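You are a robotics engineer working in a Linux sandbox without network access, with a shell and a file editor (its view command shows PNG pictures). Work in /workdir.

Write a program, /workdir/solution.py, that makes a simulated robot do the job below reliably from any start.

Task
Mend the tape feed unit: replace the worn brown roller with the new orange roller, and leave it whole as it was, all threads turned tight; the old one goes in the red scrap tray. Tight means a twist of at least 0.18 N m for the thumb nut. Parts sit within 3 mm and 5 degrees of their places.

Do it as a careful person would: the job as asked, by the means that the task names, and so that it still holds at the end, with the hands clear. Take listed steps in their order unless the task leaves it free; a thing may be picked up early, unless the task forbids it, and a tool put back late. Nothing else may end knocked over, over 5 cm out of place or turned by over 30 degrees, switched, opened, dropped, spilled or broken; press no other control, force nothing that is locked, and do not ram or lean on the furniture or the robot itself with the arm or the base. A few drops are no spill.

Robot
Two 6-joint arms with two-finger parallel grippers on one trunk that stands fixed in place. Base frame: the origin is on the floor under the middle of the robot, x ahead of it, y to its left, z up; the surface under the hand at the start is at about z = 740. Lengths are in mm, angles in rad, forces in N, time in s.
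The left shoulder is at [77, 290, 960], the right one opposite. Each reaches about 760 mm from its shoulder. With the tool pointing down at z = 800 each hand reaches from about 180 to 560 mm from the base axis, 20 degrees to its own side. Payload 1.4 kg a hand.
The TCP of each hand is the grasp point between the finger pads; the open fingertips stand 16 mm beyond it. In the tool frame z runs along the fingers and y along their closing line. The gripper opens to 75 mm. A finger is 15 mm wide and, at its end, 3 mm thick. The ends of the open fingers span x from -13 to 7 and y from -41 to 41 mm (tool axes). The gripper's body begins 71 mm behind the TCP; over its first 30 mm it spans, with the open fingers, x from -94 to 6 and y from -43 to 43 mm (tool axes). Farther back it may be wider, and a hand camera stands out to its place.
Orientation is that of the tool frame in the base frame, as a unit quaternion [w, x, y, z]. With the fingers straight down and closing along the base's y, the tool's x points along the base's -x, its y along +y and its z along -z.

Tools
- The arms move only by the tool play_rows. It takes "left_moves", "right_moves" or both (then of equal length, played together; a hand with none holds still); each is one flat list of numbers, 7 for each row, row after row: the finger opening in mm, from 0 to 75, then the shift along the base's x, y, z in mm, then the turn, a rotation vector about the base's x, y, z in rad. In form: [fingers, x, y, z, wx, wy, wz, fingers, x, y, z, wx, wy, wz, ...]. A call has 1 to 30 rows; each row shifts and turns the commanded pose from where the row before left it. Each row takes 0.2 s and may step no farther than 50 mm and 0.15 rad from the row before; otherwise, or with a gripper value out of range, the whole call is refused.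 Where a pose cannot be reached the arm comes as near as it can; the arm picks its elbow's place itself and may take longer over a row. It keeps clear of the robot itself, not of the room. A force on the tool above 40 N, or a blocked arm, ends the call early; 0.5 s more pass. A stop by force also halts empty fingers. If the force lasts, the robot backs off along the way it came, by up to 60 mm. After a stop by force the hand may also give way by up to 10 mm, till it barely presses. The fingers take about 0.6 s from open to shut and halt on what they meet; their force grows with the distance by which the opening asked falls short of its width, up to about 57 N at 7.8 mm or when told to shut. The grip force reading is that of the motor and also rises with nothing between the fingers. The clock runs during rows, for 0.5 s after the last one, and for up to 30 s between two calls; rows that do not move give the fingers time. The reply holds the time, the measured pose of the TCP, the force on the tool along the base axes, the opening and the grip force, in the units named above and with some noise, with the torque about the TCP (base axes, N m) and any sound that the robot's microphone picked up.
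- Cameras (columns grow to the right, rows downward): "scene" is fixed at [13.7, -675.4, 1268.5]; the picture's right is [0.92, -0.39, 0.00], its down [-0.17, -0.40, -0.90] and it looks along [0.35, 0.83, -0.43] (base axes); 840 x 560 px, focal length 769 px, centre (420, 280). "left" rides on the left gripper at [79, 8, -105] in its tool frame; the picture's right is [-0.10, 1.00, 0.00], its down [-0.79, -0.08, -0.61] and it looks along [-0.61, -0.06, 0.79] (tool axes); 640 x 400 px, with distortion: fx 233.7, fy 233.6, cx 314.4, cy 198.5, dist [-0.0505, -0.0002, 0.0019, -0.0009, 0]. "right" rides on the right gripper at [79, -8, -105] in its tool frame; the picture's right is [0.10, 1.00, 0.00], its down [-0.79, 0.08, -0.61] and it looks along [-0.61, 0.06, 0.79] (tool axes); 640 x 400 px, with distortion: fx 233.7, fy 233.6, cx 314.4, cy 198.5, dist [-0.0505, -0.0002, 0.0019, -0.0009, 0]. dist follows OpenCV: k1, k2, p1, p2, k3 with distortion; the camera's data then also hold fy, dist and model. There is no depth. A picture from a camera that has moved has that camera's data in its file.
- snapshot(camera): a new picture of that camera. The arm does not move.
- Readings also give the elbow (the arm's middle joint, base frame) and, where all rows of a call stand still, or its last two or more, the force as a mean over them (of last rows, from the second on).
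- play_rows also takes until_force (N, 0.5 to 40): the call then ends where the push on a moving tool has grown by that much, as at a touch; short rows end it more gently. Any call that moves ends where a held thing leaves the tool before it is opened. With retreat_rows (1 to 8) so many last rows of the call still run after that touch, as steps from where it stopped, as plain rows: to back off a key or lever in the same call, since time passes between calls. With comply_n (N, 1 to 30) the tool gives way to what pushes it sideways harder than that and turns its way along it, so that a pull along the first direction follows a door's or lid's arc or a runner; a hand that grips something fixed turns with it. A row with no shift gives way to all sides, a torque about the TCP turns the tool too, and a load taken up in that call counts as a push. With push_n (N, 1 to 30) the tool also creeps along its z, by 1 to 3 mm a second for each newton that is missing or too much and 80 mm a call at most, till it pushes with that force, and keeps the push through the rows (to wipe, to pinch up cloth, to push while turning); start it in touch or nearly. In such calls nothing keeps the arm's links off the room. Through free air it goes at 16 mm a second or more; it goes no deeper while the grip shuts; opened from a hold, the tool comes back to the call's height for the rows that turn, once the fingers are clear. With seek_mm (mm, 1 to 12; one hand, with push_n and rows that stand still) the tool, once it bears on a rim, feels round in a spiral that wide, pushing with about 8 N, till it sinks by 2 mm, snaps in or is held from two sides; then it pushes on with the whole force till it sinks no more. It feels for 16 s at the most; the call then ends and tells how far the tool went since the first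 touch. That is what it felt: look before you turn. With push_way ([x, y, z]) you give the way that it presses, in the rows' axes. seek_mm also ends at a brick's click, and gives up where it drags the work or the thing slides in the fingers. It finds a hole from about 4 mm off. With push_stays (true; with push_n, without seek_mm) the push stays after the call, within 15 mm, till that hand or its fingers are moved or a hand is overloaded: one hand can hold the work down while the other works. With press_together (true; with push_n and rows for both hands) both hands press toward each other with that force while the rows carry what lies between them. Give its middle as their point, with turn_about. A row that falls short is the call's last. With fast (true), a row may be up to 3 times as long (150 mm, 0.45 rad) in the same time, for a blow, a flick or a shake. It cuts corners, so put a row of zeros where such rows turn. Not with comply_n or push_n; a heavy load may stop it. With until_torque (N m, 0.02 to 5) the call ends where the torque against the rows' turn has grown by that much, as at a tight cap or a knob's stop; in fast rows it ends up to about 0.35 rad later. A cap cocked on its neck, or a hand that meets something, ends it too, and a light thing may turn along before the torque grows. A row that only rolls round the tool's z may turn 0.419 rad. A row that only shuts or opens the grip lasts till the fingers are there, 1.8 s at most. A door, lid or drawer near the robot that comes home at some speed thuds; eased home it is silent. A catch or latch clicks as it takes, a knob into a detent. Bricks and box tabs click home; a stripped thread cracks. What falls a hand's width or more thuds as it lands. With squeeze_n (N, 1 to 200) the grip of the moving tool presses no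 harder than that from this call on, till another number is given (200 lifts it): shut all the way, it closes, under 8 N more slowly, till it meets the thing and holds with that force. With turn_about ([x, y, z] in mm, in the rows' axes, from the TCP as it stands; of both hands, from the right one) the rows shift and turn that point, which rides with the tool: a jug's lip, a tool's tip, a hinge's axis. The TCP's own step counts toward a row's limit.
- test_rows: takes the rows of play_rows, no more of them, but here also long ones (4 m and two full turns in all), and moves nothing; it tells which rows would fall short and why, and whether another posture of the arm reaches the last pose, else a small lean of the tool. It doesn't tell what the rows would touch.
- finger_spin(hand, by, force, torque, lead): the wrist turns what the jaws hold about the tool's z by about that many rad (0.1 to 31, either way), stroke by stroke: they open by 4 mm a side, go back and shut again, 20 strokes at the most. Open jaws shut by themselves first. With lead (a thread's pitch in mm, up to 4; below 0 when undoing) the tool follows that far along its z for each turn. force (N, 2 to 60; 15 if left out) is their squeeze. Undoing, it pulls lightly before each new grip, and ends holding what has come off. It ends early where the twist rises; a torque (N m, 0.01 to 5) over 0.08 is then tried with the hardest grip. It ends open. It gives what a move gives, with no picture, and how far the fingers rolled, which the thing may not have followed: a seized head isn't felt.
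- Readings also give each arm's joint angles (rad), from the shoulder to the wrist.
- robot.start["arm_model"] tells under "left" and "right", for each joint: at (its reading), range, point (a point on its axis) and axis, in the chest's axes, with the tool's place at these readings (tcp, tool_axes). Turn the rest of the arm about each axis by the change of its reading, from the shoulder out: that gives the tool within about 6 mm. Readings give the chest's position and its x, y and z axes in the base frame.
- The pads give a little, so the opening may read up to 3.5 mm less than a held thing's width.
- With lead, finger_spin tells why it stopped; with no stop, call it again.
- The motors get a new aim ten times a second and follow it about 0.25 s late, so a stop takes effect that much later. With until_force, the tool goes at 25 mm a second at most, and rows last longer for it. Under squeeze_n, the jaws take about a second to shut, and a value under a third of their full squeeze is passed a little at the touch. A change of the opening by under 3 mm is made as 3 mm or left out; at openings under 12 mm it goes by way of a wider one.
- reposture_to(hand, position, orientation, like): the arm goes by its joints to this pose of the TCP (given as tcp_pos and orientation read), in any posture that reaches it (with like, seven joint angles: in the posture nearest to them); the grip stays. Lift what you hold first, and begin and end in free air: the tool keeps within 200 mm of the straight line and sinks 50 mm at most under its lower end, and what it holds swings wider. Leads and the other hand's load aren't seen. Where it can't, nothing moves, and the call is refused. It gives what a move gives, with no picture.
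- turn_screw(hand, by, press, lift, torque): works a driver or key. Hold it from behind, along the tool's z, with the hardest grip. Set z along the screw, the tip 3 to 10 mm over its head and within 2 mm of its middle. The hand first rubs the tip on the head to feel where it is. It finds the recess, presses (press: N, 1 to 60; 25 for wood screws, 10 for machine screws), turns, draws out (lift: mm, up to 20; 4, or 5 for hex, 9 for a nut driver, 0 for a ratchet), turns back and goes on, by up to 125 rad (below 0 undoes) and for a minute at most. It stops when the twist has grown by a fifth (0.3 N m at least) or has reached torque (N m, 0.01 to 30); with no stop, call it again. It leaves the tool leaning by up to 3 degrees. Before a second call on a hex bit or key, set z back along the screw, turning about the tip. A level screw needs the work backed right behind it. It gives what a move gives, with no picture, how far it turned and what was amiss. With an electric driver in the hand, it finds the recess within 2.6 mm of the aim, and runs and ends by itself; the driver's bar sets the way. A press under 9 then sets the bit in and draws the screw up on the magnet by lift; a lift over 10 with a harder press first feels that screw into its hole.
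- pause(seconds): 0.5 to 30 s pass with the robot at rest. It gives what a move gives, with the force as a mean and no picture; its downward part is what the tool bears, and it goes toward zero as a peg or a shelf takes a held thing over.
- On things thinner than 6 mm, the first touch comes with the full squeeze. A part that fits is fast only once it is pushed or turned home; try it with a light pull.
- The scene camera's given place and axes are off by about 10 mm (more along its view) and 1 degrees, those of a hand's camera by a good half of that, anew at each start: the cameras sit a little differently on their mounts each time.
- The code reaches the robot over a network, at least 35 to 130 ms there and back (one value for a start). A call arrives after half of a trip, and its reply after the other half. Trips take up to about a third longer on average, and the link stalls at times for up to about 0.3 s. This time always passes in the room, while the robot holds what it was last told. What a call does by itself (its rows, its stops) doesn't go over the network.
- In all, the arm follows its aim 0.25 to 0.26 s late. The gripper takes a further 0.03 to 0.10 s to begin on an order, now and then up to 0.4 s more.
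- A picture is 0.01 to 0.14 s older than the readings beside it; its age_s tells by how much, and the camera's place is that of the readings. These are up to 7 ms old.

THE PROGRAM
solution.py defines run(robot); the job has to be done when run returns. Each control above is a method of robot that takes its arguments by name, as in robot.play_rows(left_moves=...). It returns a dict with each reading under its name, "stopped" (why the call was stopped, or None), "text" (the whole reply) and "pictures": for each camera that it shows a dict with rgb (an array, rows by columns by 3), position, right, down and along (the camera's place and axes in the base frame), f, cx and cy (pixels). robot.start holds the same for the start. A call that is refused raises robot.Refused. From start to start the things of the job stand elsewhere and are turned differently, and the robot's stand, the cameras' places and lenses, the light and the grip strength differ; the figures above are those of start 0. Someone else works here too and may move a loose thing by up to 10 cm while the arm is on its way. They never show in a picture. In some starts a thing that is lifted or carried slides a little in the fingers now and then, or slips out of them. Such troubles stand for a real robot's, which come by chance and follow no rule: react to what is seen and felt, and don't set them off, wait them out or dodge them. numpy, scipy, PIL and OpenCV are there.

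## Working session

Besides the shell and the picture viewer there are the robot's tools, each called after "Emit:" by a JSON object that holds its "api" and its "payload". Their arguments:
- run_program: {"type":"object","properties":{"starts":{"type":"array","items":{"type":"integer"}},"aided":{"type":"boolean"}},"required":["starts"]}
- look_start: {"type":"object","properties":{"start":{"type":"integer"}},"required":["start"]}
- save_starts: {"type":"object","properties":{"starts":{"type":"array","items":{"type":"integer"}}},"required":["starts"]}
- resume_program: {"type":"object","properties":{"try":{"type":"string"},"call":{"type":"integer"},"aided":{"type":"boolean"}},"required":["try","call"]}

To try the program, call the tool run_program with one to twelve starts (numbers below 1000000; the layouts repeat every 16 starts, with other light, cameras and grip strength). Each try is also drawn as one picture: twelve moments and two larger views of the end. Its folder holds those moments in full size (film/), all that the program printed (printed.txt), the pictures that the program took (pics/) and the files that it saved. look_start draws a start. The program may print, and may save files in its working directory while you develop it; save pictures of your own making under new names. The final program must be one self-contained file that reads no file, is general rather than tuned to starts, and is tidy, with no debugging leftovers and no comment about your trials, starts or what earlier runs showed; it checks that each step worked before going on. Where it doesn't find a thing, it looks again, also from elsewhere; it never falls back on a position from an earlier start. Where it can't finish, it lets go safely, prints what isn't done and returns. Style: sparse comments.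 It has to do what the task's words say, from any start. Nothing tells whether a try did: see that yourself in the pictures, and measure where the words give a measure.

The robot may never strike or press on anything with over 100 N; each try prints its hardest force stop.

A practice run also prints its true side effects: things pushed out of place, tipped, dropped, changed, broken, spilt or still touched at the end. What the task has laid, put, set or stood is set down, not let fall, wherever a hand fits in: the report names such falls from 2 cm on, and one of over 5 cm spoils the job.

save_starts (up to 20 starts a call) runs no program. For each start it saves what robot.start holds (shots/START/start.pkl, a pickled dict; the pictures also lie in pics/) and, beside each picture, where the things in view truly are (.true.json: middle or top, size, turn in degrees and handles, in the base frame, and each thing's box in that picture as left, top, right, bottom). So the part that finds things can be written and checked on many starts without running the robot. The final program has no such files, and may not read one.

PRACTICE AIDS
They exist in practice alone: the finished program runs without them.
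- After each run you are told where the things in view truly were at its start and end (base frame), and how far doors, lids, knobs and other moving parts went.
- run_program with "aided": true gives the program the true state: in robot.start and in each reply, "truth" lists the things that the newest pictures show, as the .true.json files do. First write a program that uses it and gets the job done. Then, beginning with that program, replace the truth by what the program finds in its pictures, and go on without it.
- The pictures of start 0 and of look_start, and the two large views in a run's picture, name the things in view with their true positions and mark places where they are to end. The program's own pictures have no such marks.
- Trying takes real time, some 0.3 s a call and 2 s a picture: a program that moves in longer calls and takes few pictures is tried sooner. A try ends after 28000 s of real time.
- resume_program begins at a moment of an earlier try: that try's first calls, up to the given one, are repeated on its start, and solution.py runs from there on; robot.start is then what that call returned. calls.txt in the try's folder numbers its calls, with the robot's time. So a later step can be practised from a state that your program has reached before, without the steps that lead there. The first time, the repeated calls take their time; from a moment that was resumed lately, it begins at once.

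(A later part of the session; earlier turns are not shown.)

Emit:
{"api": "run_program", "payload": {"starts": [2,3,4,5,6,7,8,9,10,11,13,14], "aided": true}}

```text
start 2: the program ran to its end; ended at 548 s after 327 calls; force stops 0; side effects: none; picture: runs/019_start2/film.png
truly, at the start (base frame, mm): blue pinch roller middle [367.0, 47.0, 794.0], turned -90.0 degrees; orange roller middle [226.0, 15.0, 751.0], turned 153.0 degrees; bearing bridge middle [367.0, 63.0, 814.0], turned -90.0 degrees; thumb nut middle [367.0, 125.0, 826.0], turned -90.0 degrees; thumb nut middle [367.0, 1.0, 826.0], turned -90.0 degrees; worn brown roller middle [367.0, 80.0, 791.0], turned -90.0 degrees; red scrap tray inside top [417.0, 363.0, 744.0], turned -87.0 degrees; red scrap tray middle [417.0, 363.0, 757.0], turned -87.0 degrees; leaflet middle [660.0, -12.0, 873.0], turned -86.0 degrees
truly, at the end (base frame, mm): blue pinch roller middle [367.0, 47.0, 794.0], turned -90.0 degrees; orange roller middle [367.0, 80.0, 791.0], turned 149.0 degrees; bearing bridge middle [367.0, 63.0, 814.0], turned -90.0 degrees; thumb nut middle [367.0, 125.0, 826.0], turned -86.0 degrees; thumb nut middle [367.0, 1.0, 826.0], turned 54.0 degrees; worn brown roller middle [423.0, 368.0, 755.0], turned -76.0 degrees; red scrap tray inside top [419.0, 364.0, 744.0], turned -87.0 degrees; red scrap tray middle [419.0, 364.0, 757.0], turned -87.0 degrees
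1 -0.2] tq 0.06 g 24.7  
#305 511.3 l shut<run_down pad [354.5 131.3 832.9] yaw 80 F [ 4.8 -1.5  2. ] tq -0.05 g 24.7  
#306 514.1 l run_down<screw_on pad [357.6 131.6 832.5] yaw -135 F [-5.2  2.1  0.3] tq 0.08 g 24.7  
#307 518.2 l shut<run_down pad [355.  132.2 832.2] yaw 80 F [ 5.4 -2.4  4. ] tq -0.05 g 24.7  
#308 521.4 l run_down<screw_on pad [356.4 130.6 832.4] yaw -134 F [ 1.4 -0.4  1. ] tq 0.06 g 24.7  
#309 525.7 l shut<run_down pad [354.9 132.1 832.1] yaw 80 F [ 1.9 -1.3  0.2] tq -0.01 g 25.1  
#310 527.2 l run_down<screw_on pad [359.  133.7 832.3] yaw 25 F [-2.3  3.2 -0.2] tq -0.12 g 24.3 stopped in row 3 (left hand): the torque grew by the amount asked; the commanded pose is now the measured one 
#311 528.9 l run_down<screw_on pad [354.  131.6 831.6] yaw 81 F [-1.8  3.  -0.8] tq -0.05 g 40.3  
#312 look look_at_unit<run_down<screw_on unit 1.00(1.00)/0.67 sighted True shift [-9.3  7.   1.7] [ 1.5 -0.3  1.4]
     lift 0.11 nut 0.98(0.96)/1.00 err [0.  0.5 0.1] tilt 0/0
#313 530.4 l move<tighten pad [352.8 130.2 829.7] yaw 64 F [ 3.5 -2.  -0.8] tq 0.06 g 40.3  
#314 532.2 l shut<tighten pad [354.7 129.8 830.4] yaw 64 F [ 3.8 -2.6  1. ] tq 0.03 g 25.1  
#315 533.6 l tighten<screw_on pad [354.7 129.6 830.4] yaw 55 F [ 3.7 -3.8 -0.5] tq 0.26 g 24.7  
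#316 534.8 l tighten<screw_on pad [355.5 131.1 830.4] yaw 46 F [ 3.  -2.4  0.2] tq 0.44 g 24.7  
#317 536.0 l tighten<screw_on pad [356.6 131.8 830.8] yaw 36 F [ 4.  -3.4 -0.2] tq 0.29 g 25.1  
#318 537.4 l tighten<screw_on pad [358.3 132.5 830.7] yaw 26 F [-2.4  1.2 -0.9] tq 0.2 g 24.7  
#319 538.5 l tighten<screw_on pad [359.2 132.2 831. ] yaw 18 F [-2.4  1.  -0.4] tq 0.41 g 24.3  
#320 539.8 l tighten<screw_on pad [361.5 132.  831.2] yaw 8 F [ 5.  -3.6 -0.7] tq 0.37 g 25.1  
#321 541.0 l tighten<screw_on pad [359.7 131.6 831.2] yaw -4 F [ 4.4 -2.2 -0.7] tq 0.21 g 24.7  
#322 542.1 l tighten<screw_on pad [359.7 130.9 831.1] yaw -12 F [ 3.4 -2.5 -0.1] tq 0.38 g 24.3  
#323 543.1 l release<tighten pad [356.6 131.4 830.7] yaw -14 F [ 3.  -1.1 -0.7] tq 0.09 g 40.3  
#324 543.9 l move<screw_on pad [356.2 131.1 864.5] yaw -14 F [ 1.  -0.4 -2.2] tq -0.01 g 40.3  
Done: screw the second thumb nut tight.
#325 544.7 l release<withdraw pad [356.2 131.  864.5] yaw -14 F [ 0.2  0.3 -2.4] tq -0.02 g 40.3  
#326 547.0 l move<travel pad [300.1 379.6 970.4] yaw 0 F [-2.7 -0.3 -2.2] tq 0.05 g 40.3  
#327 547.8 r release<withdraw pad [ 301.8 -380.   969.9] yaw 1 F [-0.6 -0.1 -0.4] tq 0.01 g 39.5  
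wall 851.6843140125275

start 3: the program ran to its end; ended at 557 s after 324 calls; force stops 0; side effects: none; picture: runs/019_start3/film.png
truly, at the start (base frame, mm): blue pinch roller middle [367.0, -103.0, 794.0], turned -90.0 degrees; orange roller middle [237.0, -138.0, 751.0], turned 128.0 degrees; bearing bridge middle [367.0, -87.0, 814.0], turned -90.0 degrees; thumb nut middle [367.0, -25.0, 826.0], turned -90.0 degrees; thumb nut middle [367.0, -149.0, 826.0], turned -90.0 degrees; worn brown roller middle [367.0, -70.0, 791.0], turned -90.0 degrees; red scrap tray inside top [417.0, 213.0, 744.0], turned -87.0 degrees; red scrap tray middle [417.0, 213.0, 757.0], turned -87.0 degrees; leaflet middle [648.0, -213.0, 873.0], turned -97.0 degrees
truly, at the end (base frame, mm): blue pinch roller middle [367.0, -103.0, 794.0], turned -90.0 degrees; orange roller middle [367.0, -70.0, 791.0], turned 144.0 degrees; bearing bridge middle [367.0, -87.0, 814.0], turned -90.0 degrees; thumb nut middle [367.0, -25.0, 826.0], turned 147.0 degrees; thumb nut middle [367.0, -149.0, 826.0], turned 20.0 degrees; worn brown roller middle [418.0, 211.0, 755.0], turned -90.0 degrees; red scrap tray inside top [417.0, 213.0, 744.0], turned -87.0 degrees; red scrap tray middle [417.0, 213.0, 757.0], turned -87.0 degrees; leaflet middle [648.0, -213.0, 873.0], turned -97.0 degrees
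.1  1.3] tq 0.05 g 24.8  
#302 517.6 r shut<run_down pad [371.  -25.4 832.7] yaw 150 F [-5.1 -3.9  0. ] tq -0.06 g 25.0  
#303 520.6 r run_down<screw_on pad [369.5 -23.9 832.3] yaw -70 F [-5.8 -6.7  0.6] tq 0.07 g 25.0  
#304 525.0 r shut<run_down pad [370.8 -25.4 832.5] yaw 150 F [0.6 1.4 0.3] tq 0.01 g 24.7  
#305 528.2 r run_down<screw_on pad [370.3 -25.  831.8] yaw -70 F [-5.8 -5.6  0.2] tq 0.06 g 24.7  
#306 532.4 r shut<run_down pad [370.9 -25.2 831.8] yaw 150 F [1.  1.9 2.8] tq -0.03 g 24.7  
#307 534.8 r run_down<screw_on pad [369.9 -24.2 832.1] yaw 26 F [3.2 2.9 2.2] tq -0.21 g 24.5 stopped in row 7 (right hand): the torque grew by the amount asked; the commanded pose is now the measured one 
#308 537.5 r run_down<screw_on pad [370.1 -24.9 830.3] yaw 151 F [-6.9 -4.9  0.3] tq -0.03 g 39.4  
#309 look look_at_unit<run_down<screw_on unit 0.97(0.96)/0.70 sighted True shift [ 6.2 -2.4 -0.3] [-0.7  0.5 -0. ]
     lift -0.08 nut 0.97(0.95)/1.00 err [ 0.   0.5 -0.1] tilt 0/0
#310 539.0 r move<tighten pad [371.4 -26.2 828.8] yaw 135 F [ 4.3  2.8 -0.6] tq 0.08 g 39.4  
#311 540.3 r shut<tighten pad [371.2 -25.  828.7] yaw 135 F [-2.3 -1.7  0.2] tq 0.11 g 24.8  
#312 541.7 r tighten<screw_on pad [371.  -24.3 828.9] yaw 126 F [ 4.   3.8 -0.3] tq 0.35 g 24.8  
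#313 542.9 r tighten<screw_on pad [370.7 -23.2 829.1] yaw 116 F [ 1.9  1.  -0.8] tq 0.32 g 24.5  
#314 544.1 r tighten<screw_on pad [370.7 -22.2 829.2] yaw 107 F [ 5.6  3.1 -0.1] tq 0.47 g 24.5  
#315 545.3 r tighten<screw_on pad [371.4 -21.4 829.6] yaw 98 F [ 6.3  6.1 -0.3] tq 0.55 g 24.7  
#316 546.6 r tighten<screw_on pad [372.6 -19.3 829.5] yaw 87 F [5.9 5.4 0.5] tq 0.37 g 24.8  
#317 547.9 r tighten<screw_on pad [373.  -21.2 829.4] yaw 77 F [-5.8 -4.  -0.2] tq 0.25 g 24.5  
#318 549.1 r tighten<screw_on pad [373.2 -21.3 829.6] yaw 69 F [-2.7 -4.8 -0.6] tq 0.56 g 24.5  
#319 550.3 r tighten<screw_on pad [373.1 -23.  829.9] yaw 59 F [ 4.1  2.4 -0.2] tq 0.47 g 24.8  
#320 551.3 r release<tighten pad [371.4 -22.8 830. ] yaw 56 F [-1.1 -1.7 -1.2] tq 0.09 g 40.0  
#321 552.1 r move<screw_on pad [370.3 -23.1 862.9] yaw 57 F [-0.2  1.2 -3. ] tq 0.02 g 40.0  
Done: screw the second thumb nut tight.
#322 553.0 r release<withdraw pad [370.2 -22.9 863.9] yaw 57 F [-0.3 -0.1 -2.1] tq -0.03 g 40.0  
#323 556.0 r move<travel pad [ 300.9 -380.2  970. ] yaw 0 F [-2.5  1.7 -0.9] tq -0.06 g 40.0  
#324 556.8 l release<withdraw pad [300.1 378.8 971.3] yaw -0 F [ 0.4 -1.  -0.8] tq -0.02 g 40.7  
wall 859.3424608707428

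start 4: the program ran to its end; ended at 548 s after 335 calls; force stops 0; side effects: none; picture: runs/019_start4/film.png
truly, at the start (base frame, mm): blue pinch roller middle [367.0, -3.0, 794.0], turned -90.0 degrees; orange roller middle [284.0, -74.0, 751.0], turned -79.0 degrees; bearing bridge middle [367.0, 13.0, 814.0], turned -90.0 degrees; thumb nut middle [367.0, 75.0, 826.0], turned -90.0 degrees; thumb nut middle [367.0, -49.0, 826.0], turned -90.0 degrees; worn brown roller middle [367.0, 30.0, 791.0], turned -90.0 degrees; red scrap tray inside top [417.0, 313.0, 744.0], turned -87.0 degrees; red scrap tray middle [417.0, 313.0, 757.0], turned -87.0 degrees; leaflet middle [659.0, 129.0, 873.0], turned -88.0 degrees
truly, at the end (base frame, mm): blue pinch roller middle [367.0, -3.0, 794.0], turned -90.0 degrees; orange roller middle [367.0, 30.0, 791.0], turned -17.0 degrees; bearing bridge middle [367.0, 13.0, 814.0], turned -90.0 degrees; thumb nut middle [367.0, 75.0, 826.0], turned -89.0 degrees; thumb nut middle [367.0, -49.0, 826.0], turned -43.0 degrees; worn brown roller middle [420.0, 313.0, 755.0], turned -96.0 degrees; red scrap tray inside top [417.0, 313.0, 744.0], turned -87.0 degrees; red scrap tray middle [417.0, 313.0, 757.0], turned -87.0 degrees
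 1.5 -0.4] tq 0.06 g 24.9  
#313 508.1 l shut<run_down pad [363.   74.5 832. ] yaw 75 F [-5.1  3.8  0.6] tq 0.0 g 24.6  
#314 511.6 l run_down<screw_on pad [362.   76.2 831.9] yaw -145 F [-7.3  3.5  0.9] tq 0.08 g 24.6  
#315 515.8 l shut<run_down pad [363.2  74.7 831.6] yaw 75 F [-3.9  3.6  0.9] tq -0.02 g 24.9  
#316 518.8 l run_down<screw_on pad [361.9  75.4 831.7] yaw -145 F [ 1.1 -1.   1.5] tq 0.1 g 24.9  
#317 523.0 l shut<run_down pad [363.2  75.  831.1] yaw 75 F [-3.1  2.7  0.2] tq 0.04 g 24.9  
#318 525.9 l run_down<screw_on pad [360.2  74.7 831. ] yaw -140 F [ 3.9 -1.9  1.2] tq -0.19 g 24.9 stopped in row 10 (left hand): the torque grew by the amount asked; the commanded pose is now the measured one 
#319 528.6 l run_down<screw_on pad [363.5  75.2 830.8] yaw 76 F [-4.2  4.2  0.9] tq -0.03 g 40.0  
#320 look look_at_unit<run_down<screw_on unit 1.00(1.00)/0.57 sighted True shift [-5.  -6.6  1.9] [ 1.8 -1.  -2.5]
     lift 0.45 nut 0.95(0.94)/1.00 err [0.  0.5 0.4] tilt 0/0
#321 530.1 l move<tighten pad [362.9  75.1 829.5] yaw 60 F [ 4.1 -3.1 -0.5] tq 0.04 g 40.0  
#322 532.0 l shut<tighten pad [363.5  74.3 829.1] yaw 59 F [-3.5  3.6 -0.1] tq 0.06 g 24.6  
#323 533.4 l tighten<screw_on pad [364.6  74.7 829.4] yaw 51 F [-0.7  1.5  0.2] tq 0.4 g 24.4  
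#324 534.6 l tighten<screw_on pad [365.5  74.5 829.5] yaw 42 F [ 3.8 -2.5  0.2] tq 0.4 g 24.6  
#325 535.7 l tighten<screw_on pad [365.   73.7 829.7] yaw 32 F [ 3.8 -3.6  0.5] tq 0.31 g 24.9  
#326 536.9 l tighten<screw_on pad [367.1  74.3 829.7] yaw 21 F [ 5.3 -4.5  0.1] tq 0.15 g 24.4  
#327 538.1 l tighten<screw_on pad [366.7  73.  829.8] yaw 13 F [ 4.3 -4.  -0.7] tq 0.43 g 24.4  
#328 539.2 l tighten<screw_on pad [368.4  72.6 829.9] yaw 3 F [ 0.8 -1.3  0.8] tq 0.34 g 24.9  
#329 540.4 l tighten<screw_on pad [366.5  71.9 829.7] yaw -8 F [-2.7  1.7  0.1] tq 0.16 g 24.6  
#330 541.7 l tighten<screw_on pad [366.2  72.5 829.9] yaw -17 F [-4.   1.6  0.8] tq 0.39 g 24.4  
#331 542.7 l release<tighten pad [365.3  75.  830.3] yaw -19 F [-1.   0.  -0.4] tq 0.05 g 40.3  
#332 543.5 l move<screw_on pad [367.1  76.4 863.4] yaw -18 F [-1.9  1.  -1.8] tq -0.03 g 40.3  
Done: screw the second thumb nut tight.
#333 544.2 l release<withdraw pad [367.3  76.2 864.1] yaw -18 F [ 0.2 -0.5 -2.6] tq -0.05 g 40.3  
#334 547.0 l move<travel pad [300.9 381.2 971. ] yaw 1 F [-3.8 -1.3 -2.4] tq 0.05 g 40.3  
#335 547.7 r release<withdraw pad [ 301.3 -380.1  970.6] yaw 0 F [-0.1  0.1 -0.2] tq 0.0 g 39.4  
wall 857.1943731307983

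start 5: the program ran to its end; ended at 601 s after 371 calls; force stops 0; side effects: none; picture: runs/019_start5/film.png
truly, at the start (base frame, mm): blue pinch roller middle [367.0, -103.0, 794.0], turned -90.0 degrees; orange roller middle [273.0, -149.0, 751.0], turned 33.0 degrees; bearing bridge middle [367.0, -87.0, 814.0], turned -90.0 degrees; thumb nut middle [367.0, -25.0, 826.0], turned -90.0 degrees; thumb nut middle [367.0, -149.0, 826.0], turned -90.0 degrees; worn brown roller middle [367.0, -70.0, 791.0], turned -90.0 degrees; red scrap tray inside top [417.0, 213.0, 744.0], turned -87.0 degrees; red scrap tray middle [417.0, 213.0, 757.0], turned -87.0 degrees; leaflet middle [684.0, -154.0, 873.0], turned -78.0 degrees
truly, at the end (base frame, mm): blue pinch roller middle [367.0, -103.0, 794.0], turned -90.0 degrees; orange roller middle [367.0, -70.0, 791.0], turned -8.0 degrees; bearing bridge middle [367.0, -87.0, 814.0], turned -90.0 degrees; thumb nut middle [367.0, -25.0, 826.0], turned -88.0 degrees; thumb nut middle [367.0, -149.0, 826.0], turned 113.0 degrees; worn brown roller middle [415.0, 218.0, 755.0], turned -90.0 degrees; red scrap tray inside top [416.0, 213.0, 744.0], turned -87.0 degrees; red scrap tray middle [416.0, 213.0, 757.0], turned -87.0 degrees
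-4.9 -0.1] tq 0.12 g 25.1  
#349 559.3 r shut<run_down pad [365.1 -26.1 832. ] yaw 155 F [5.1 4.4 0.8] tq 0.02 g 24.7  
#350 563.1 r run_down<screw_on pad [365.8 -26.1 830.6] yaw -64 F [-5.1 -6.8  0.3] tq 0.07 g 24.7  
#351 567.6 r shut<run_down pad [364.3 -26.2 831.8] yaw 155 F [3.6 3.4 2. ] tq 0.02 g 24.7  
#352 570.4 r run_down<screw_on pad [365.7 -26.3 830.1] yaw -64 F [-4.7 -6.5  0.2] tq 0.08 g 24.7  
#353 574.7 r shut<run_down pad [364.6 -26.1 830.5] yaw 155 F [3.6 3.7 3.7] tq 0.01 g 25.1  
#354 578.4 r run_down<screw_on pad [367.2 -27.4 829.9] yaw -62 F [ 1.5  2.2 -0.1] tq -0.11 g 24.3 stopped in row 10 (right hand): the torque grew by the amount asked; the commanded pose is now the measured on 
#355 581.4 r run_down<screw_on pad [364.9 -24.9 832.4] yaw 156 F [-4.7 -3.3  0.5] tq -0.08 g 40.3  
#356 look look_at_unit<run_down<screw_on unit 0.86(0.86)/0.77 unit 0.86(0.86)/0.77 sighted True shift [ 3.4 -1.5 -0.3] [-2.9  0.   1.6]
     lift 0.2 nut 0.95(0.93)/1.00 err [0.  0.5 0.2] tilt 0/0
#357 583.0 r move<tighten pad [366.2 -26.7 829.7] yaw 139 F [ 0.2  0.6 -0.3] tq 0.1 g 40.3  
#358 584.8 r shut<tighten pad [365.9 -26.3 829.8] yaw 139 F [0.7 0.5 0.3] tq 0.01 g 24.7  
#359 586.0 r tighten<screw_on pad [365.9 -25.9 829.9] yaw 131 F [2.1 3.1 1. ] tq 0.33 g 25.1  
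#360 587.3 r tighten<screw_on pad [365.5 -25.  829.8] yaw 120 F [4.8 3.1 0.9] tq 0.17 g 24.3  
#361 588.5 r tighten<screw_on pad [365.4 -23.8 829.8] yaw 112 F [4.  3.5 1.2] tq 0.35 g 24.3  
#362 589.7 r tighten<screw_on pad [366.2 -23.2 830.2] yaw 102 F [3.7 4.  1. ] tq 0.46 g 24.7  
#363 591.0 r tighten<screw_on pad [366.8 -20.9 830.6] yaw 92 F [ 4.3  4.6 -0.1] tq 0.41 g 25.1  
#364 592.2 r tighten<screw_on pad [367.6 -22.9 830.4] yaw 82 F [-0.8 -0.8 -0.9] tq 0.22 g 24.3  
#365 593.5 r tighten<screw_on pad [367.4 -23.9 830.5] yaw 74 F [4.9 2.8 1.2] tq 0.5 g 24.7  
#366 594.7 r tighten<screw_on pad [368.2 -21.4 830.7] yaw 63 F [ 1.8  1.4 -0.4] tq 0.41 g 25.1  
#367 595.7 r release<tighten pad [366.4 -23.6 830.1] yaw 61 F [ 0.5  0.4 -2. ] tq 0.09 g 39.9  
#368 596.5 r move<screw_on pad [365.  -22.7 863.2] yaw 62 F [-1.4 -1.8 -2.1] tq -0.05 g 39.9  
Done: screw the second thumb nut tight.
#369 597.3 r release<withdraw pad [365.1 -22.5 863.4] yaw 62 F [-1.2 -0.5 -1.3] tq -0.04 g 39.9  
#370 600.3 r move<travel pad [ 301.1 -379.8  969.5] yaw 1 F [-0.1  0.2 -0.5] tq -0.01 g 39.9  
#371 601.1 l release<withdraw pad [299.8 384.6 971.4] yaw 0 F [ 0.9 -0.2 -0.3] tq -0.03 g 46.4  
wall 897.750682592392

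start 6: the program ran to its end; ended at 615 s after 354 calls; force stops 0; side effects: none; picture: runs/019_start6/film.png
truly, at the start (base frame, mm): blue pinch roller middle [417.0, -53.0, 794.0], turned -90.0 degrees; orange roller middle [352.0, -196.0, 751.0], turned -86.0 degrees; bearing bridge middle [417.0, -37.0, 814.0], turned -90.0 degrees; thumb nut middle [417.0, 25.0, 826.0], turned -90.0 degrees; thumb nut middle [417.0, -99.0, 826.0], turned -90.0 degrees; worn brown roller middle [417.0, -20.0, 791.0], turned -90.0 degrees; red scrap tray inside top [467.0, 263.0, 744.0], turned -87.0 degrees; red scrap tray middle [467.0, 263.0, 757.0], turned -87.0 degrees
truly, at the end (base frame, mm): blue pinch roller middle [417.0, -53.0, 794.0], turned -90.0 degrees; orange roller middle [417.0, -20.0, 791.0], turned 4.0 degrees; bearing bridge middle [417.0, -37.0, 814.0], turned -90.0 degrees; thumb nut middle [417.0, -99.0, 826.0], turned -150.0 degrees; thumb nut middle [461.0, -110.0, 788.0], turned -144.0 degrees; worn brown roller middle [469.0, 263.0, 755.0], turned -91.0 degrees; red scrap tray inside top [467.0, 263.0, 744.0], turned -87.0 degrees; red scrap tray middle [467.0, 263.0, 757.0], turned -87.0 degrees
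umb nut False [157] nut 0.73(0.68)/0.82 nut 0.67(0.66)/0.84 nut 0.72(0.65)/0.86  
#338 579.9 r move<travel pad [ 244.4 -118.2  918.4] yaw 0 F [1.1 2.2 1.2] tq -0.07 g 39.6  
#339 look find<close_in<pick  sighted False shift [ 2.3 -1.4 -3.5] [-2.2  3.2  1.5]
     spot thumb nut False [157] nut 1.00(0.99)/0.21 nut 1.00(0.99)/0.24 nut 1.00(0.99)/0.22  
#340 584.0 r move<travel pad [ 310.3 -130.   970.8] yaw -0 F [-4.6 -2.6 -2.7] tq -0.03 g 39.6  
#341 look find<close_in<pick unit 0.32(0.27)/0.97 unit 0.95(0.92)/0.96 sighted True shift [-2.5 -1.7 -1.9] [0.4 3.2 1.1]
     spot thumb nut False [132] nut 1.00(0.98)/0.19 nut 0.57(0.57)/1.00 nut 0.57(0.54)/1.00  
#342 588.7 r move<travel pad [ 298.7 -380.   970.5] yaw 0 F [-3.5  0.7 -1.8] tq -0.05 g 39.6  
#343 look find<close_in<pick  sighted False shift [-2.5 -1.7 -1.9] [0.4 3.2 1.1]
     spot thumb nut False [105] nut 0.64(0.63)/0.50 nut 0.64(0.63)/0.50 nut 0.63(0.58)/0.65  
#344 592.6 r move<travel pad [ 241.  -200.5  970.7] yaw 0 F [0.8 0.6 0.6] tq 0.06 g 39.6  
#345 look find<close_in<pick  sighted False shift [-2.5 -1.7 -1.9] [0.4 3.2 1.1]
     spot thumb nut False [157] nut 0.58(0.56)/1.00 nut 0.57(0.56)/1.00 nut 0.60(0.55)/1.00  
#346 598.0 r move<travel pad [ 400.3 -149.1  971.2] yaw 69 F [-0.1  0.5  0.8] tq -0.03 g 39.6  
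#347 look find<close_in<pick unit 0.86(0.81)/1.00 unit 0.86(0.82)/1.00 sighted True shift [-1.1 -0.2  1. ] [0.  3.3 1.3]
     spot thumb nut False [132] nut 1.00(0.99)/0.26 nut 0.65(0.60)/0.60 nut 0.62(0.58)/0.65  
#348 602.8 r move<travel pad [ 418.7 -379.6  969.9] yaw 0 F [-5.6  1.7 -1.1] tq 0.05 g 39.6  
#349 look find<close_in<pick  sighted False shift [-1.1 -0.2  1. ] [0.  3.3 1.3]
     spot thumb nut False [132] nut 1.00(0.99)/0.22 nut 0.73(0.68)/0.67 nut 0.71(0.65)/0.72  
#350 608.1 r move<travel pad [329.9   1.4 970.5] yaw 46 F [-5.3 -5.6 -3. ] tq 0.05 g 39.6  
#351 look find<close_in<pick unit 0.44(0.39)/0.81 unit 0.98(0.97)/0.90 sighted True shift [ 1.6 -1.2 -5. ] [-1.7  3.4  1.4]
     spot thumb nut False [132] nut 1.00(0.99)/0.29 nut 0.72(0.70)/0.42 nut 0.77(0.68)/0.41  
Stopped, because the thumb nut is nowhere to be seen. Not done: screw the second thumb nut tight.
#352 611.2 r release<withdraw pad [332.4  -4.1 964.7] yaw 46 F [-2.3 -4.1 -1.7] tq 0.04 g 39.6  
#353 614.2 r move<travel pad [ 300.7 -381.4  968.7] yaw -0 F [-3.2  0.7 -2.1] tq -0.03 g 39.6  
#354 614.9 l release<withdraw pad [300.  380.5 970.6] yaw 0 F [-0.2 -0.9 -1.1] tq -0.01 g 41.2  
wall 958.0004942417145

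start 7: the program ran to its end; ended at 230 s after 113 calls; force stops 0; side effects: none; picture: runs/019_start7/film.png
truly, at the start (base frame, mm): blue pinch roller middle [417.0, -3.0, 794.0], turned -90.0 degrees; orange roller middle [370.0, -294.0, 751.0], turned 101.0 degrees; bearing bridge middle [417.0, 13.0, 814.0], turned -90.0 degrees; thumb nut middle [417.0, 75.0, 826.0], turned -90.0 degrees; thumb nut middle [417.0, -49.0, 826.0], turned -90.0 degrees; worn brown roller middle [417.0, 30.0, 791.0], turned -90.0 degrees; red scrap tray inside top [467.0, 313.0, 744.0], turned -87.0 degrees; red scrap tray middle [467.0, 313.0, 757.0], turned -87.0 degrees; leaflet middle [687.0, -106.0, 873.0], turned -69.0 degrees
truly, at the end (base frame, mm): blue pinch roller middle [417.0, -3.0, 794.0], turned -90.0 degrees; orange roller middle [370.0, -294.0, 751.0], turned 101.0 degrees; bearing bridge middle [417.0, 13.0, 814.0], turned -91.0 degrees; thumb nut middle [389.0, 73.0, 793.0], turned 151.0 degrees; thumb nut middle [314.0, -35.0, 748.0], turned -113.0 degrees; worn brown roller middle [417.0, 30.0, 791.0], turned -90.0 degrees; red scrap tray inside top [467.0, 313.0, 744.0], turned -87.0 degrees; red scrap tray middle [467.0, 313.0, 757.0], turned -87.0 degrees
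t the shoulder); short by 4.0 mm and 0.122 rad)
Trying again: the right hand fell short.
#99 202.3 r move<recover pad [386.2  75.1 878.7] yaw 109 F [ 3.3  4.7 -0.2] tq 0.07 g 39.7  
#100 204.8 r move<travel pad [390.2  73.2 865.6] yaw 147 F [ 2.5  4.2 -1.2] tq -0.04 g 39.7  
#101 look find<close_in<pick unit 0.99(0.98)/0.94 sighted True shift [10.  -6.2 -6.3] [-0.6  3.2 -0.7]
     spot thumb nut False [156] nut 0.73(0.73)/0.63 nut 0.74(0.72)/1.00 nut 0.72(0.72)/0.67  
#102 209.4 r move<travel pad [389.7  69.5 873.5] yaw 127 F [-3.2 -5.5 -0.3] tq 0.04 g 39.7  row 4 (row 4: joint 4 at its end (1 is at the shoulder); short by 3.0 mm and 0.052 rad)
Trying again: the right hand fell short.
#103 210.2 r move<recover pad [389.7  69.6 873.6] yaw 127 F [-3.7 -4.8 -0.8] tq 0.07 g 39.7  
#104 212.1 r move<travel pad [391.5  74.3 862.3] yaw 149 F [ 7.  10.6  0.3] tq -0.03 g 39.7  
#105 look find<close_in<pick unit 1.00(0.99)/0.73 sighted True shift [ 7.6 -5.  -5.7] [-0.4  3.  -0.5]
     spot thumb nut False [131] nut 0.57(0.57)/1.00 nut 0.61(0.55)/1.00 nut 0.56(0.49)/1.00  
#106 217.2 r move<travel pad [387.3  73.7 884.5] yaw 96 F [-2.5 -2.7 -0.5] tq 0.03 g 39.7  row 9 (row 9: joint 4 at its end (1 is at the shoulder); short by 4.0 mm and 0.122 rad)
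Trying again: the right hand fell short.
#107 218.0 r move<recover pad [387.3  73.7 884.4] yaw 96 F [-2.1 -1.3 -0.6] tq 0.04 g 39.7  
#108 220.6 r move<travel pad [390.7  74.6 862.2] yaw 149 F [5.6 8.4 1.8] tq -0.02 g 39.7  
#109 look find<close_in<pick unit 1.00(0.99)/0.72 sighted True shift [ 8.1 -6.4 -5.4] [-0.2  2.9 -0.8]
     spot thumb nut False [131] nut 0.59(0.56)/1.00 nut 0.61(0.51)/1.00 nut 0.52(0.46)/1.00  
#110 224.9 r move<travel pad [390.6  73.4 875.5] yaw 119 F [-5.  -7.3 -0.8] tq 0.05 g 39.7  row 5 (row 5: joint 4 at its end (1 is at the shoulder); short by 3.0 mm and 0.052 rad)
Trying again: the right hand fell short.
Stopped, because too many setbacks. Not done: take the second thumb nut off; take the bridge off; tell which roller is the worn one; put the worn roller in the scrap tray; put the orange roller on; put the bridge back; screw the first thumb nut tight; screw the second thumb nut tight.
#111 225.7 r release<withdraw pad [390.8  73.9 876.6] yaw 119 F [-3.1 -4.8 -0.4] tq 0.06 g 39.7  
#112 229.7 r move<travel pad [ 300.  -381.1  969.6] yaw -0 F [-4.   1.4 -2.1] tq 0.02 g 39.7  
#113 230.4 l release<withdraw pad [300.3 380.7 969.8] yaw 0 F [-0.5  0.2  0.5] tq -0.02 g 40.0  
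wall 364.0902488231659

start 8: the program ran to its end; ended at 573 s after 340 calls; force stops 0; side effects: none; picture: runs/019_start8/film.png
truly, at the start (base frame, mm): blue pinch roller middle [417.0, -103.0, 794.0], turned -90.0 degrees; orange roller middle [366.0, -224.0, 751.0], turned 106.0 degrees; bearing bridge middle [417.0, -87.0, 814.0], turned -90.0 degrees; thumb nut middle [417.0, -25.0, 826.0], turned -90.0 degrees; thumb nut middle [417.0, -149.0, 826.0], turned -90.0 degrees; worn brown roller middle [417.0, -70.0, 791.0], turned -90.0 degrees; red scrap tray inside top [467.0, 213.0, 744.0], turned -87.0 degrees; red scrap tray middle [467.0, 213.0, 757.0], turned -87.0 degrees; leaflet middle [657.0, -206.0, 873.0], turned -82.0 degrees
truly, at the end (base frame, mm): blue pinch roller middle [417.0, -103.0, 794.0], turned -90.0 degrees; orange roller middle [417.0, -70.0, 791.0], turned -88.0 degrees; bearing bridge middle [417.0, -87.0, 814.0], turned -90.0 degrees; thumb nut middle [417.0, -25.0, 826.0], turned 10.0 degrees; thumb nut middle [417.0, -149.0, 826.0], turned -2.0 degrees; worn brown roller middle [470.0, 213.0, 755.0], turned -90.0 degrees; red scrap tray inside top [470.0, 213.0, 744.0], turned -87.0 degrees; red scrap tray middle [470.0, 213.0, 757.0], turned -87.0 degrees; leaflet middle [657.0, -206.0, 873.0], turned -82.0 degrees
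.8  1.3] tq 0.12 g 24.7  
#318 532.4 r shut<run_down pad [425.4 -23.6 830.7] yaw 145 F [-1.2 -0.3  2.1] tq -0.01 g 24.7  
#319 535.5 r run_down<screw_on pad [423.3 -22.8 830.9] yaw -74 F [-7.6 -6.   0.8] tq 0.11 g 24.7  
#320 539.5 r shut<run_down pad [425.3 -23.6 830.5] yaw 145 F [-7.1 -4.3  0.3] tq 0.0 g 25.0  
#321 543.0 r run_down<screw_on pad [423.8 -22.6 829.9] yaw -74 F [-3.8 -2.2 -0.3] tq 0.07 g 24.8  
#322 547.0 r shut<run_down pad [425.5 -23.9 830.5] yaw 145 F [-6.5 -5.1  0.4] tq -0.03 g 25.0  
#323 550.3 r run_down<screw_on pad [423.6 -22.7 830.4] yaw -70 F [-2.5 -1.3  0.2] tq -0.17 g 25.0 stopped in row 10 (right hand): the torque grew by the amount asked; the commanded pose is now the measured on 
#324 553.1 r run_down<screw_on pad [426.3 -22.8 832.3] yaw 146 F [ 2.4  0.9 -0.6] tq -0.06 g 40.0  
#325 look look_at_unit<run_down<screw_on unit 0.93(0.93)/0.57 sighted True shift [ 3.9 -0.7  0.6] [ 1.9 -0.8 -2.1]
     lift 0.49 nut 0.94(0.93)/1.00 err [0.  0.5 0.5] tilt 0/0
#326 554.9 r move<tighten pad [425.1 -24.5 828.8] yaw 129 F [ 7.8  5.3 -0.9] tq 0.06 g 40.0  
#327 556.3 r shut<tighten pad [426.2 -23.9 827.9] yaw 129 F [ 2.4  2.4 -0.4] tq 0.0 g 24.8  
#328 557.8 r tighten<screw_on pad [426.8 -24.3 828. ] yaw 121 F [-0.8 -1.1  0.5] tq 0.31 g 24.7  
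#329 559.0 r tighten<screw_on pad [426.  -23.3 828.1] yaw 112 F [6.4 3.7 1.2] tq 0.49 g 24.7  
#330 560.4 r tighten<screw_on pad [425.8 -22.  828.3] yaw 102 F [6.6 3.7 0.6] tq 0.45 g 25.0  
#331 561.6 r tighten<screw_on pad [426.5 -22.5 827.7] yaw 91 F [ 6.   4.9 -0.3] tq 0.3 g 24.7  
#332 562.8 r tighten<screw_on pad [426.8 -21.8 827.8] yaw 82 F [ 4.4  2.4 -0.8] tq 0.41 g 24.5  
#333 564.1 r tighten<screw_on pad [427.9 -20.3 827.9] yaw 73 F [ 7.   3.8 -0.4] tq 0.42 g 24.8  
#334 565.3 r tighten<screw_on pad [427.6 -22.5 827.8] yaw 62 F [-0.7 -0.1  0.1] tq 0.23 g 24.8  
#335 566.6 r tighten<screw_on pad [427.5 -21.4 827.5] yaw 53 F [-4.9 -4.8 -1.7] tq 0.36 g 24.5  
#336 567.6 r release<tighten pad [426.2 -22.1 828.7] yaw 51 F [ 3.5  2.6 -0.9] tq 0.06 g 40.5  
#337 568.5 r move<screw_on pad [426.8 -21.7 863.5] yaw 52 F [-2.7 -1.  -2. ] tq -0.05 g 40.5  
Done: screw the second thumb nut tight.
#338 569.3 r release<withdraw pad [427.2 -21.6 863.8] yaw 52 F [-1.7  0.  -1.3] tq -0.06 g 40.5  
#339 572.5 r move<travel pad [ 298.9 -379.7  969.4] yaw 0 F [-3.2  0.9 -1.8] tq 0.01 g 40.5  
#340 573.4 l release<withdraw pad [300.1 378.8 970.4] yaw -0 F [-0.7 -0.1 -0.4] tq -0.01 g 46.1  
wall 915.9361691474915

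start 9: the program ran to its end; ended at 448 s after 355 calls; force stops 3, the hardest at 46 N; side effects: none; picture: runs/019_start9/film.png
truly, at the start (base frame, mm): blue pinch roller middle [367.0, -53.0, 794.0], turned -90.0 degrees; orange roller middle [274.0, -220.0, 751.0], turned 95.0 degrees; bearing bridge middle [367.0, -37.0, 814.0], turned -90.0 degrees; thumb nut middle [367.0, 25.0, 826.0], turned -90.0 degrees; thumb nut middle [367.0, -99.0, 826.0], turned -90.0 degrees; worn brown roller middle [367.0, -20.0, 791.0], turned -90.0 degrees; red scrap tray inside top [417.0, 263.0, 744.0], turned -87.0 degrees; red scrap tray middle [417.0, 263.0, 757.0], turned -87.0 degrees; leaflet middle [642.0, -138.0, 873.0], turned -83.0 degrees
truly, at the end (base frame, mm): blue pinch roller middle [367.0, -53.0, 794.0], turned -90.0 degrees; orange roller middle [367.0, -20.0, 791.0], turned 124.0 degrees; bearing bridge middle [303.0, -225.0, 744.0], turned -90.0 degrees; thumb nut middle [261.0, 8.0, 748.0], turned -27.0 degrees; thumb nut middle [263.0, -84.0, 748.0], turned 61.0 degrees; worn brown roller middle [419.0, 265.0, 755.0], turned -75.0 degrees; red scrap tray inside top [417.0, 263.0, 744.0], turned -87.0 degrees; red scrap tray middle [417.0, 263.0, 757.0], turned -87.0 degrees; leaflet middle [642.0, -138.0, 873.0], turned -83.0 degrees
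0.3 -0.9  4.4] tilt 0/0
#336 424.1 r move<close_in pad [311.2 158.4 752.6] yaw 90 F [-0.5 -1.7  2.9] tq 0.02 g 40.6  
#337 426.0 r shut<pick pad [309.  158.7 752.5] yaw 90 F [-3.6 -6.5  2.1] tq -0.01 g 25.7  
#338 427.7 r move<pick pad [310.8 159.9 863.8] yaw 90 F [ -6.7 -10.4  -2.1] tq -0.03 g 25.7  
#339 429.7 r move<travel pad [285.8 -38.7 864.1] yaw 90 F [ 3.1  4.2 -1.6] tq -0.01 g 25.7  
#340 look offers<put_on brid 0.70(0.66)/0.83 brid 0.70(0.66)/0.83 unit 0.98(0.97)/0.51 sighted True shift [ 4.6 -1.8  0.6] [-2.3 -0.5 -0.5] grasp [0. 0. 0.] [ 0. -0.  0.] load [-85.7  -1.4  77.4] 0.0 err [ 0.3 -0.8  3.4] tilt 1/0
Trying again: the bridge does not show in the fingers.
Stopped, because too many setbacks. Not done: put the bridge back; screw the first thumb nut tight; screw the second thumb nut tight.
#341 431.8 r move<travel pad [ 358.9 -233.2  861.3] yaw 90 F [-3.  -0.3 -1.5] tq -0.03 g 25.7  
#342 look park<withdraw brid 0.66(0.61)/0.83 brid 0.66(0.61)/0.83 sighted False shift [ 4.6 -1.8  0.6] [-2.3 -0.5 -0.5] grasp [0. 0. 0.] [ 0. -0.  0.] load [ -11.8 -196.3   74.9] -0.1 err [ 3.2 -3.7  1.9] tilt 0/1
#343 434.3 r move<set_down pad [ 309.1 -228.2  755.8] yaw 90 F [-0.4 -0.5  1.5] tq -0.01 g 25.7  
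#344 435.1 r sink<set_down pad [ 309.1 -228.4  753.2] yaw 90 F [ 0.  -0.2  2.1] tq -0.01 g 25.7  
#345 435.8 r sink<set_down pad [ 309.1 -229.1  750.1] yaw 90 F [-0.5 -0.6  1.9] tq 0.0 g 25.7  
#346 436.6 r sink<set_down pad [ 308.9 -229.7  747.7] yaw 90 F [-0.5  1.2  4.6] tq -0.03 g 25.7  
#347 437.4 r sink<set_down pad [ 308.7 -230.   747.2] yaw 90 F [-1.6  2.4 14.5] tq -0.02 g 25.7  
#348 438.1 r sink<set_down pad [ 307.5 -230.1  745.9] yaw 90 F [-3.2 -0.5 28.1] tq 0.01 g 25.7  
#349 438.9 r sink<set_down pad [ 308.9 -230.1  747.5] yaw 90 F [-1.2  1.2 10.8] tq -0.01 g 25.7  
#350 441.2 r release<set_down pad [ 302.6 -230.   748.5] yaw 90 F [-1.5  0.1  4.4] tq 0.01 g 40.5  
#351 442.5 r move<set_down pad [ 301.2 -229.3  865.8] yaw 90 F [-0.1 -0.3 -2.6] tq 0.03 g 40.6  
#352 look find<park<withdraw  sighted False shift [ 4.6 -1.8  0.6] [-2.3 -0.5 -0.5]
     spot bridge True brid 1.00(0.96)/0.77 [ -59.7 -191.7  -41.2] err [ 4.3 -3.2 -1.2] tilt 0/0
#353 443.4 r release<withdraw pad [ 301.4 -229.2  865.9] yaw 90 F [-0.1 -0.8 -2.8] tq -0.03 g 40.6  
#354 446.9 r move<travel pad [ 300.4 -378.2  970.4] yaw 0 F [-2.   1.1 -0.9] tq 0.04 g 40.6  
#355 447.7 l release<withdraw pad [301.5 377.5 970.7] yaw -0 F [-0.3  0.1 -0.2] tq 0.01 g 46.1  
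wall 738.0006575584412

start 10: the program ran to its end; ended at 591 s after 320 calls; force stops 0; side effects: none; picture: runs/019_start10/film.png
truly, at the start (base frame, mm): blue pinch roller middle [417.0, -53.0, 794.0], turned -90.0 degrees; orange roller middle [362.0, -219.0, 751.0], turned -71.0 degrees; bearing bridge middle [417.0, -37.0, 814.0], turned -90.0 degrees; thumb nut middle [417.0, 25.0, 826.0], turned -90.0 degrees; thumb nut middle [417.0, -99.0, 826.0], turned -90.0 degrees; worn brown roller middle [417.0, -20.0, 791.0], turned -90.0 degrees; red scrap tray inside top [467.0, 263.0, 744.0], turned -87.0 degrees; leaflet middle [616.0, -80.0, 873.0], turned -93.0 degrees; red scrap tray middle [467.0, 263.0, 757.0], turned -87.0 degrees
truly, at the end (base frame, mm): blue pinch roller middle [417.0, -53.0, 794.0], turned -90.0 degrees; orange roller middle [417.0, -20.0, 791.0], turned 94.0 degrees; bearing bridge middle [417.0, -37.0, 814.0], turned -90.0 degrees; thumb nut middle [371.0, 87.0, 748.0], turned 132.0 degrees; thumb nut middle [885.0, -261.0, 753.0], turned 3.0 degrees; worn brown roller middle [468.0, 267.0, 755.0], turned -89.0 degrees; red scrap tray inside top [468.0, 263.0, 744.0], turned -87.0 degrees; red scrap tray middle [468.0, 263.0, 757.0], turned -87.0 degrees
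03 g 24.5  
#306 575.1 r move<travel pad [383.4 142.6 863.5] yaw 77 F [ 0.8  0.1 -2.3] tq -0.03 g 24.5  row 1 (row 1: the arm can't take that pose from this posture; short by 1.0 mm and 0.087 rad)
Trying again: the right hand fell short.
#307 576.0 r move<recover pad [383.2 142.1 865. ] yaw 77 F [ 2.2  0.2 -3.2] tq 0.0 g 24.5  
#308 576.8 r move<travel pad [383.  141.5 865. ] yaw 77 F [ 0.8  0.7 -3.3] tq -0.05 g 24.5  row 1 (row 1: the arm can't take that pose from this posture; short by 1.0 mm and 0.087 rad)
Trying again: the right hand fell short.
#309 577.7 r move<recover pad [382.9 141.5 865.1] yaw 77 F [-0.8  0.9 -3.3] tq -0.01 g 24.5  
#310 578.5 r move<travel pad [381.6 140.2 864.4] yaw 78 F [ 1.2  0.9 -2.3] tq 0.0 g 24.5  row 1 (row 1: the arm can't take that pose from this posture; short by 1.0 mm and 0.07 rad)
Trying again: the right hand fell short.
#311 579.4 r move<recover pad [381.1 140.1 864.9] yaw 78 F [ 0.2  1.  -2.4] tq -0.05 g 24.5  
#312 580.3 r move<travel pad [380.7 139.1 865.1] yaw 79 F [-0.5  0.5 -2.5] tq -0.06 g 24.5  row 1 (row 1: the arm can't take that pose from this posture; short by 1.0 mm and 0.087 rad)
Trying again: the right hand fell short.
#313 581.4 r move<recover pad [380.8 139.  865. ] yaw 79 F [-0.4  0.2 -2. ] tq -0.02 g 24.5  
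#314 582.2 r move<travel pad [379.6 137.5 865. ] yaw 79 F [ 0.4  0.5 -2.2] tq -0.05 g 24.5  row 1 (row 1: the arm can't take that pose from this posture; short by 1.0 mm and 0.087 rad)
Trying again: the right hand fell short.
#315 583.1 r move<recover pad [379.5 137.6 865. ] yaw 79 F [ 0.7  0.3 -2.2] tq -0.05 g 24.5  
#316 584.0 r move<travel pad [379.  137.3 865.3] yaw 80 F [ 0.6  1.1 -2.3] tq -0.02 g 24.5  row 1 (row 1: the arm can't take that pose from this posture; short by 1.0 mm and 0.087 rad)
Trying again: the right hand fell short.
Stopped, because too many setbacks. Not done: screw the first thumb nut tight; screw the second thumb nut tight.
#317 584.9 r move<travel pad [378.3 135.7 865.4] yaw 81 F [-1.5 -1.7 -1.1] tq -0.04 g 24.5  row 1 (row 1: the arm can't take that pose from this posture; short by 1.0 mm and 0.07 rad)
While withdrawing: the right hand fell short.
#318 585.9 r release<withdraw pad [377.9 135.6 865.5] yaw 81 F [-0.4 -0.5 -1.4] tq 0.02 g 39.5   heard: thud
#319 590.0 r move<travel pad [ 298.4 -380.4  971.1] yaw -0 F [-2.4  1.9 -2.7] tq -0.02 g 39.5  
#320 590.8 l release<withdraw pad [299.9 380.7 969.7] yaw 0 F [ 0.1 -0.2  0.4] tq 0.02 g 40.2  
wall 899.5565845966339

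start 11: the program ran to its end; ended at 513 s after 326 calls; force stops 0; side effects: none; picture: runs/019_start11/film.png
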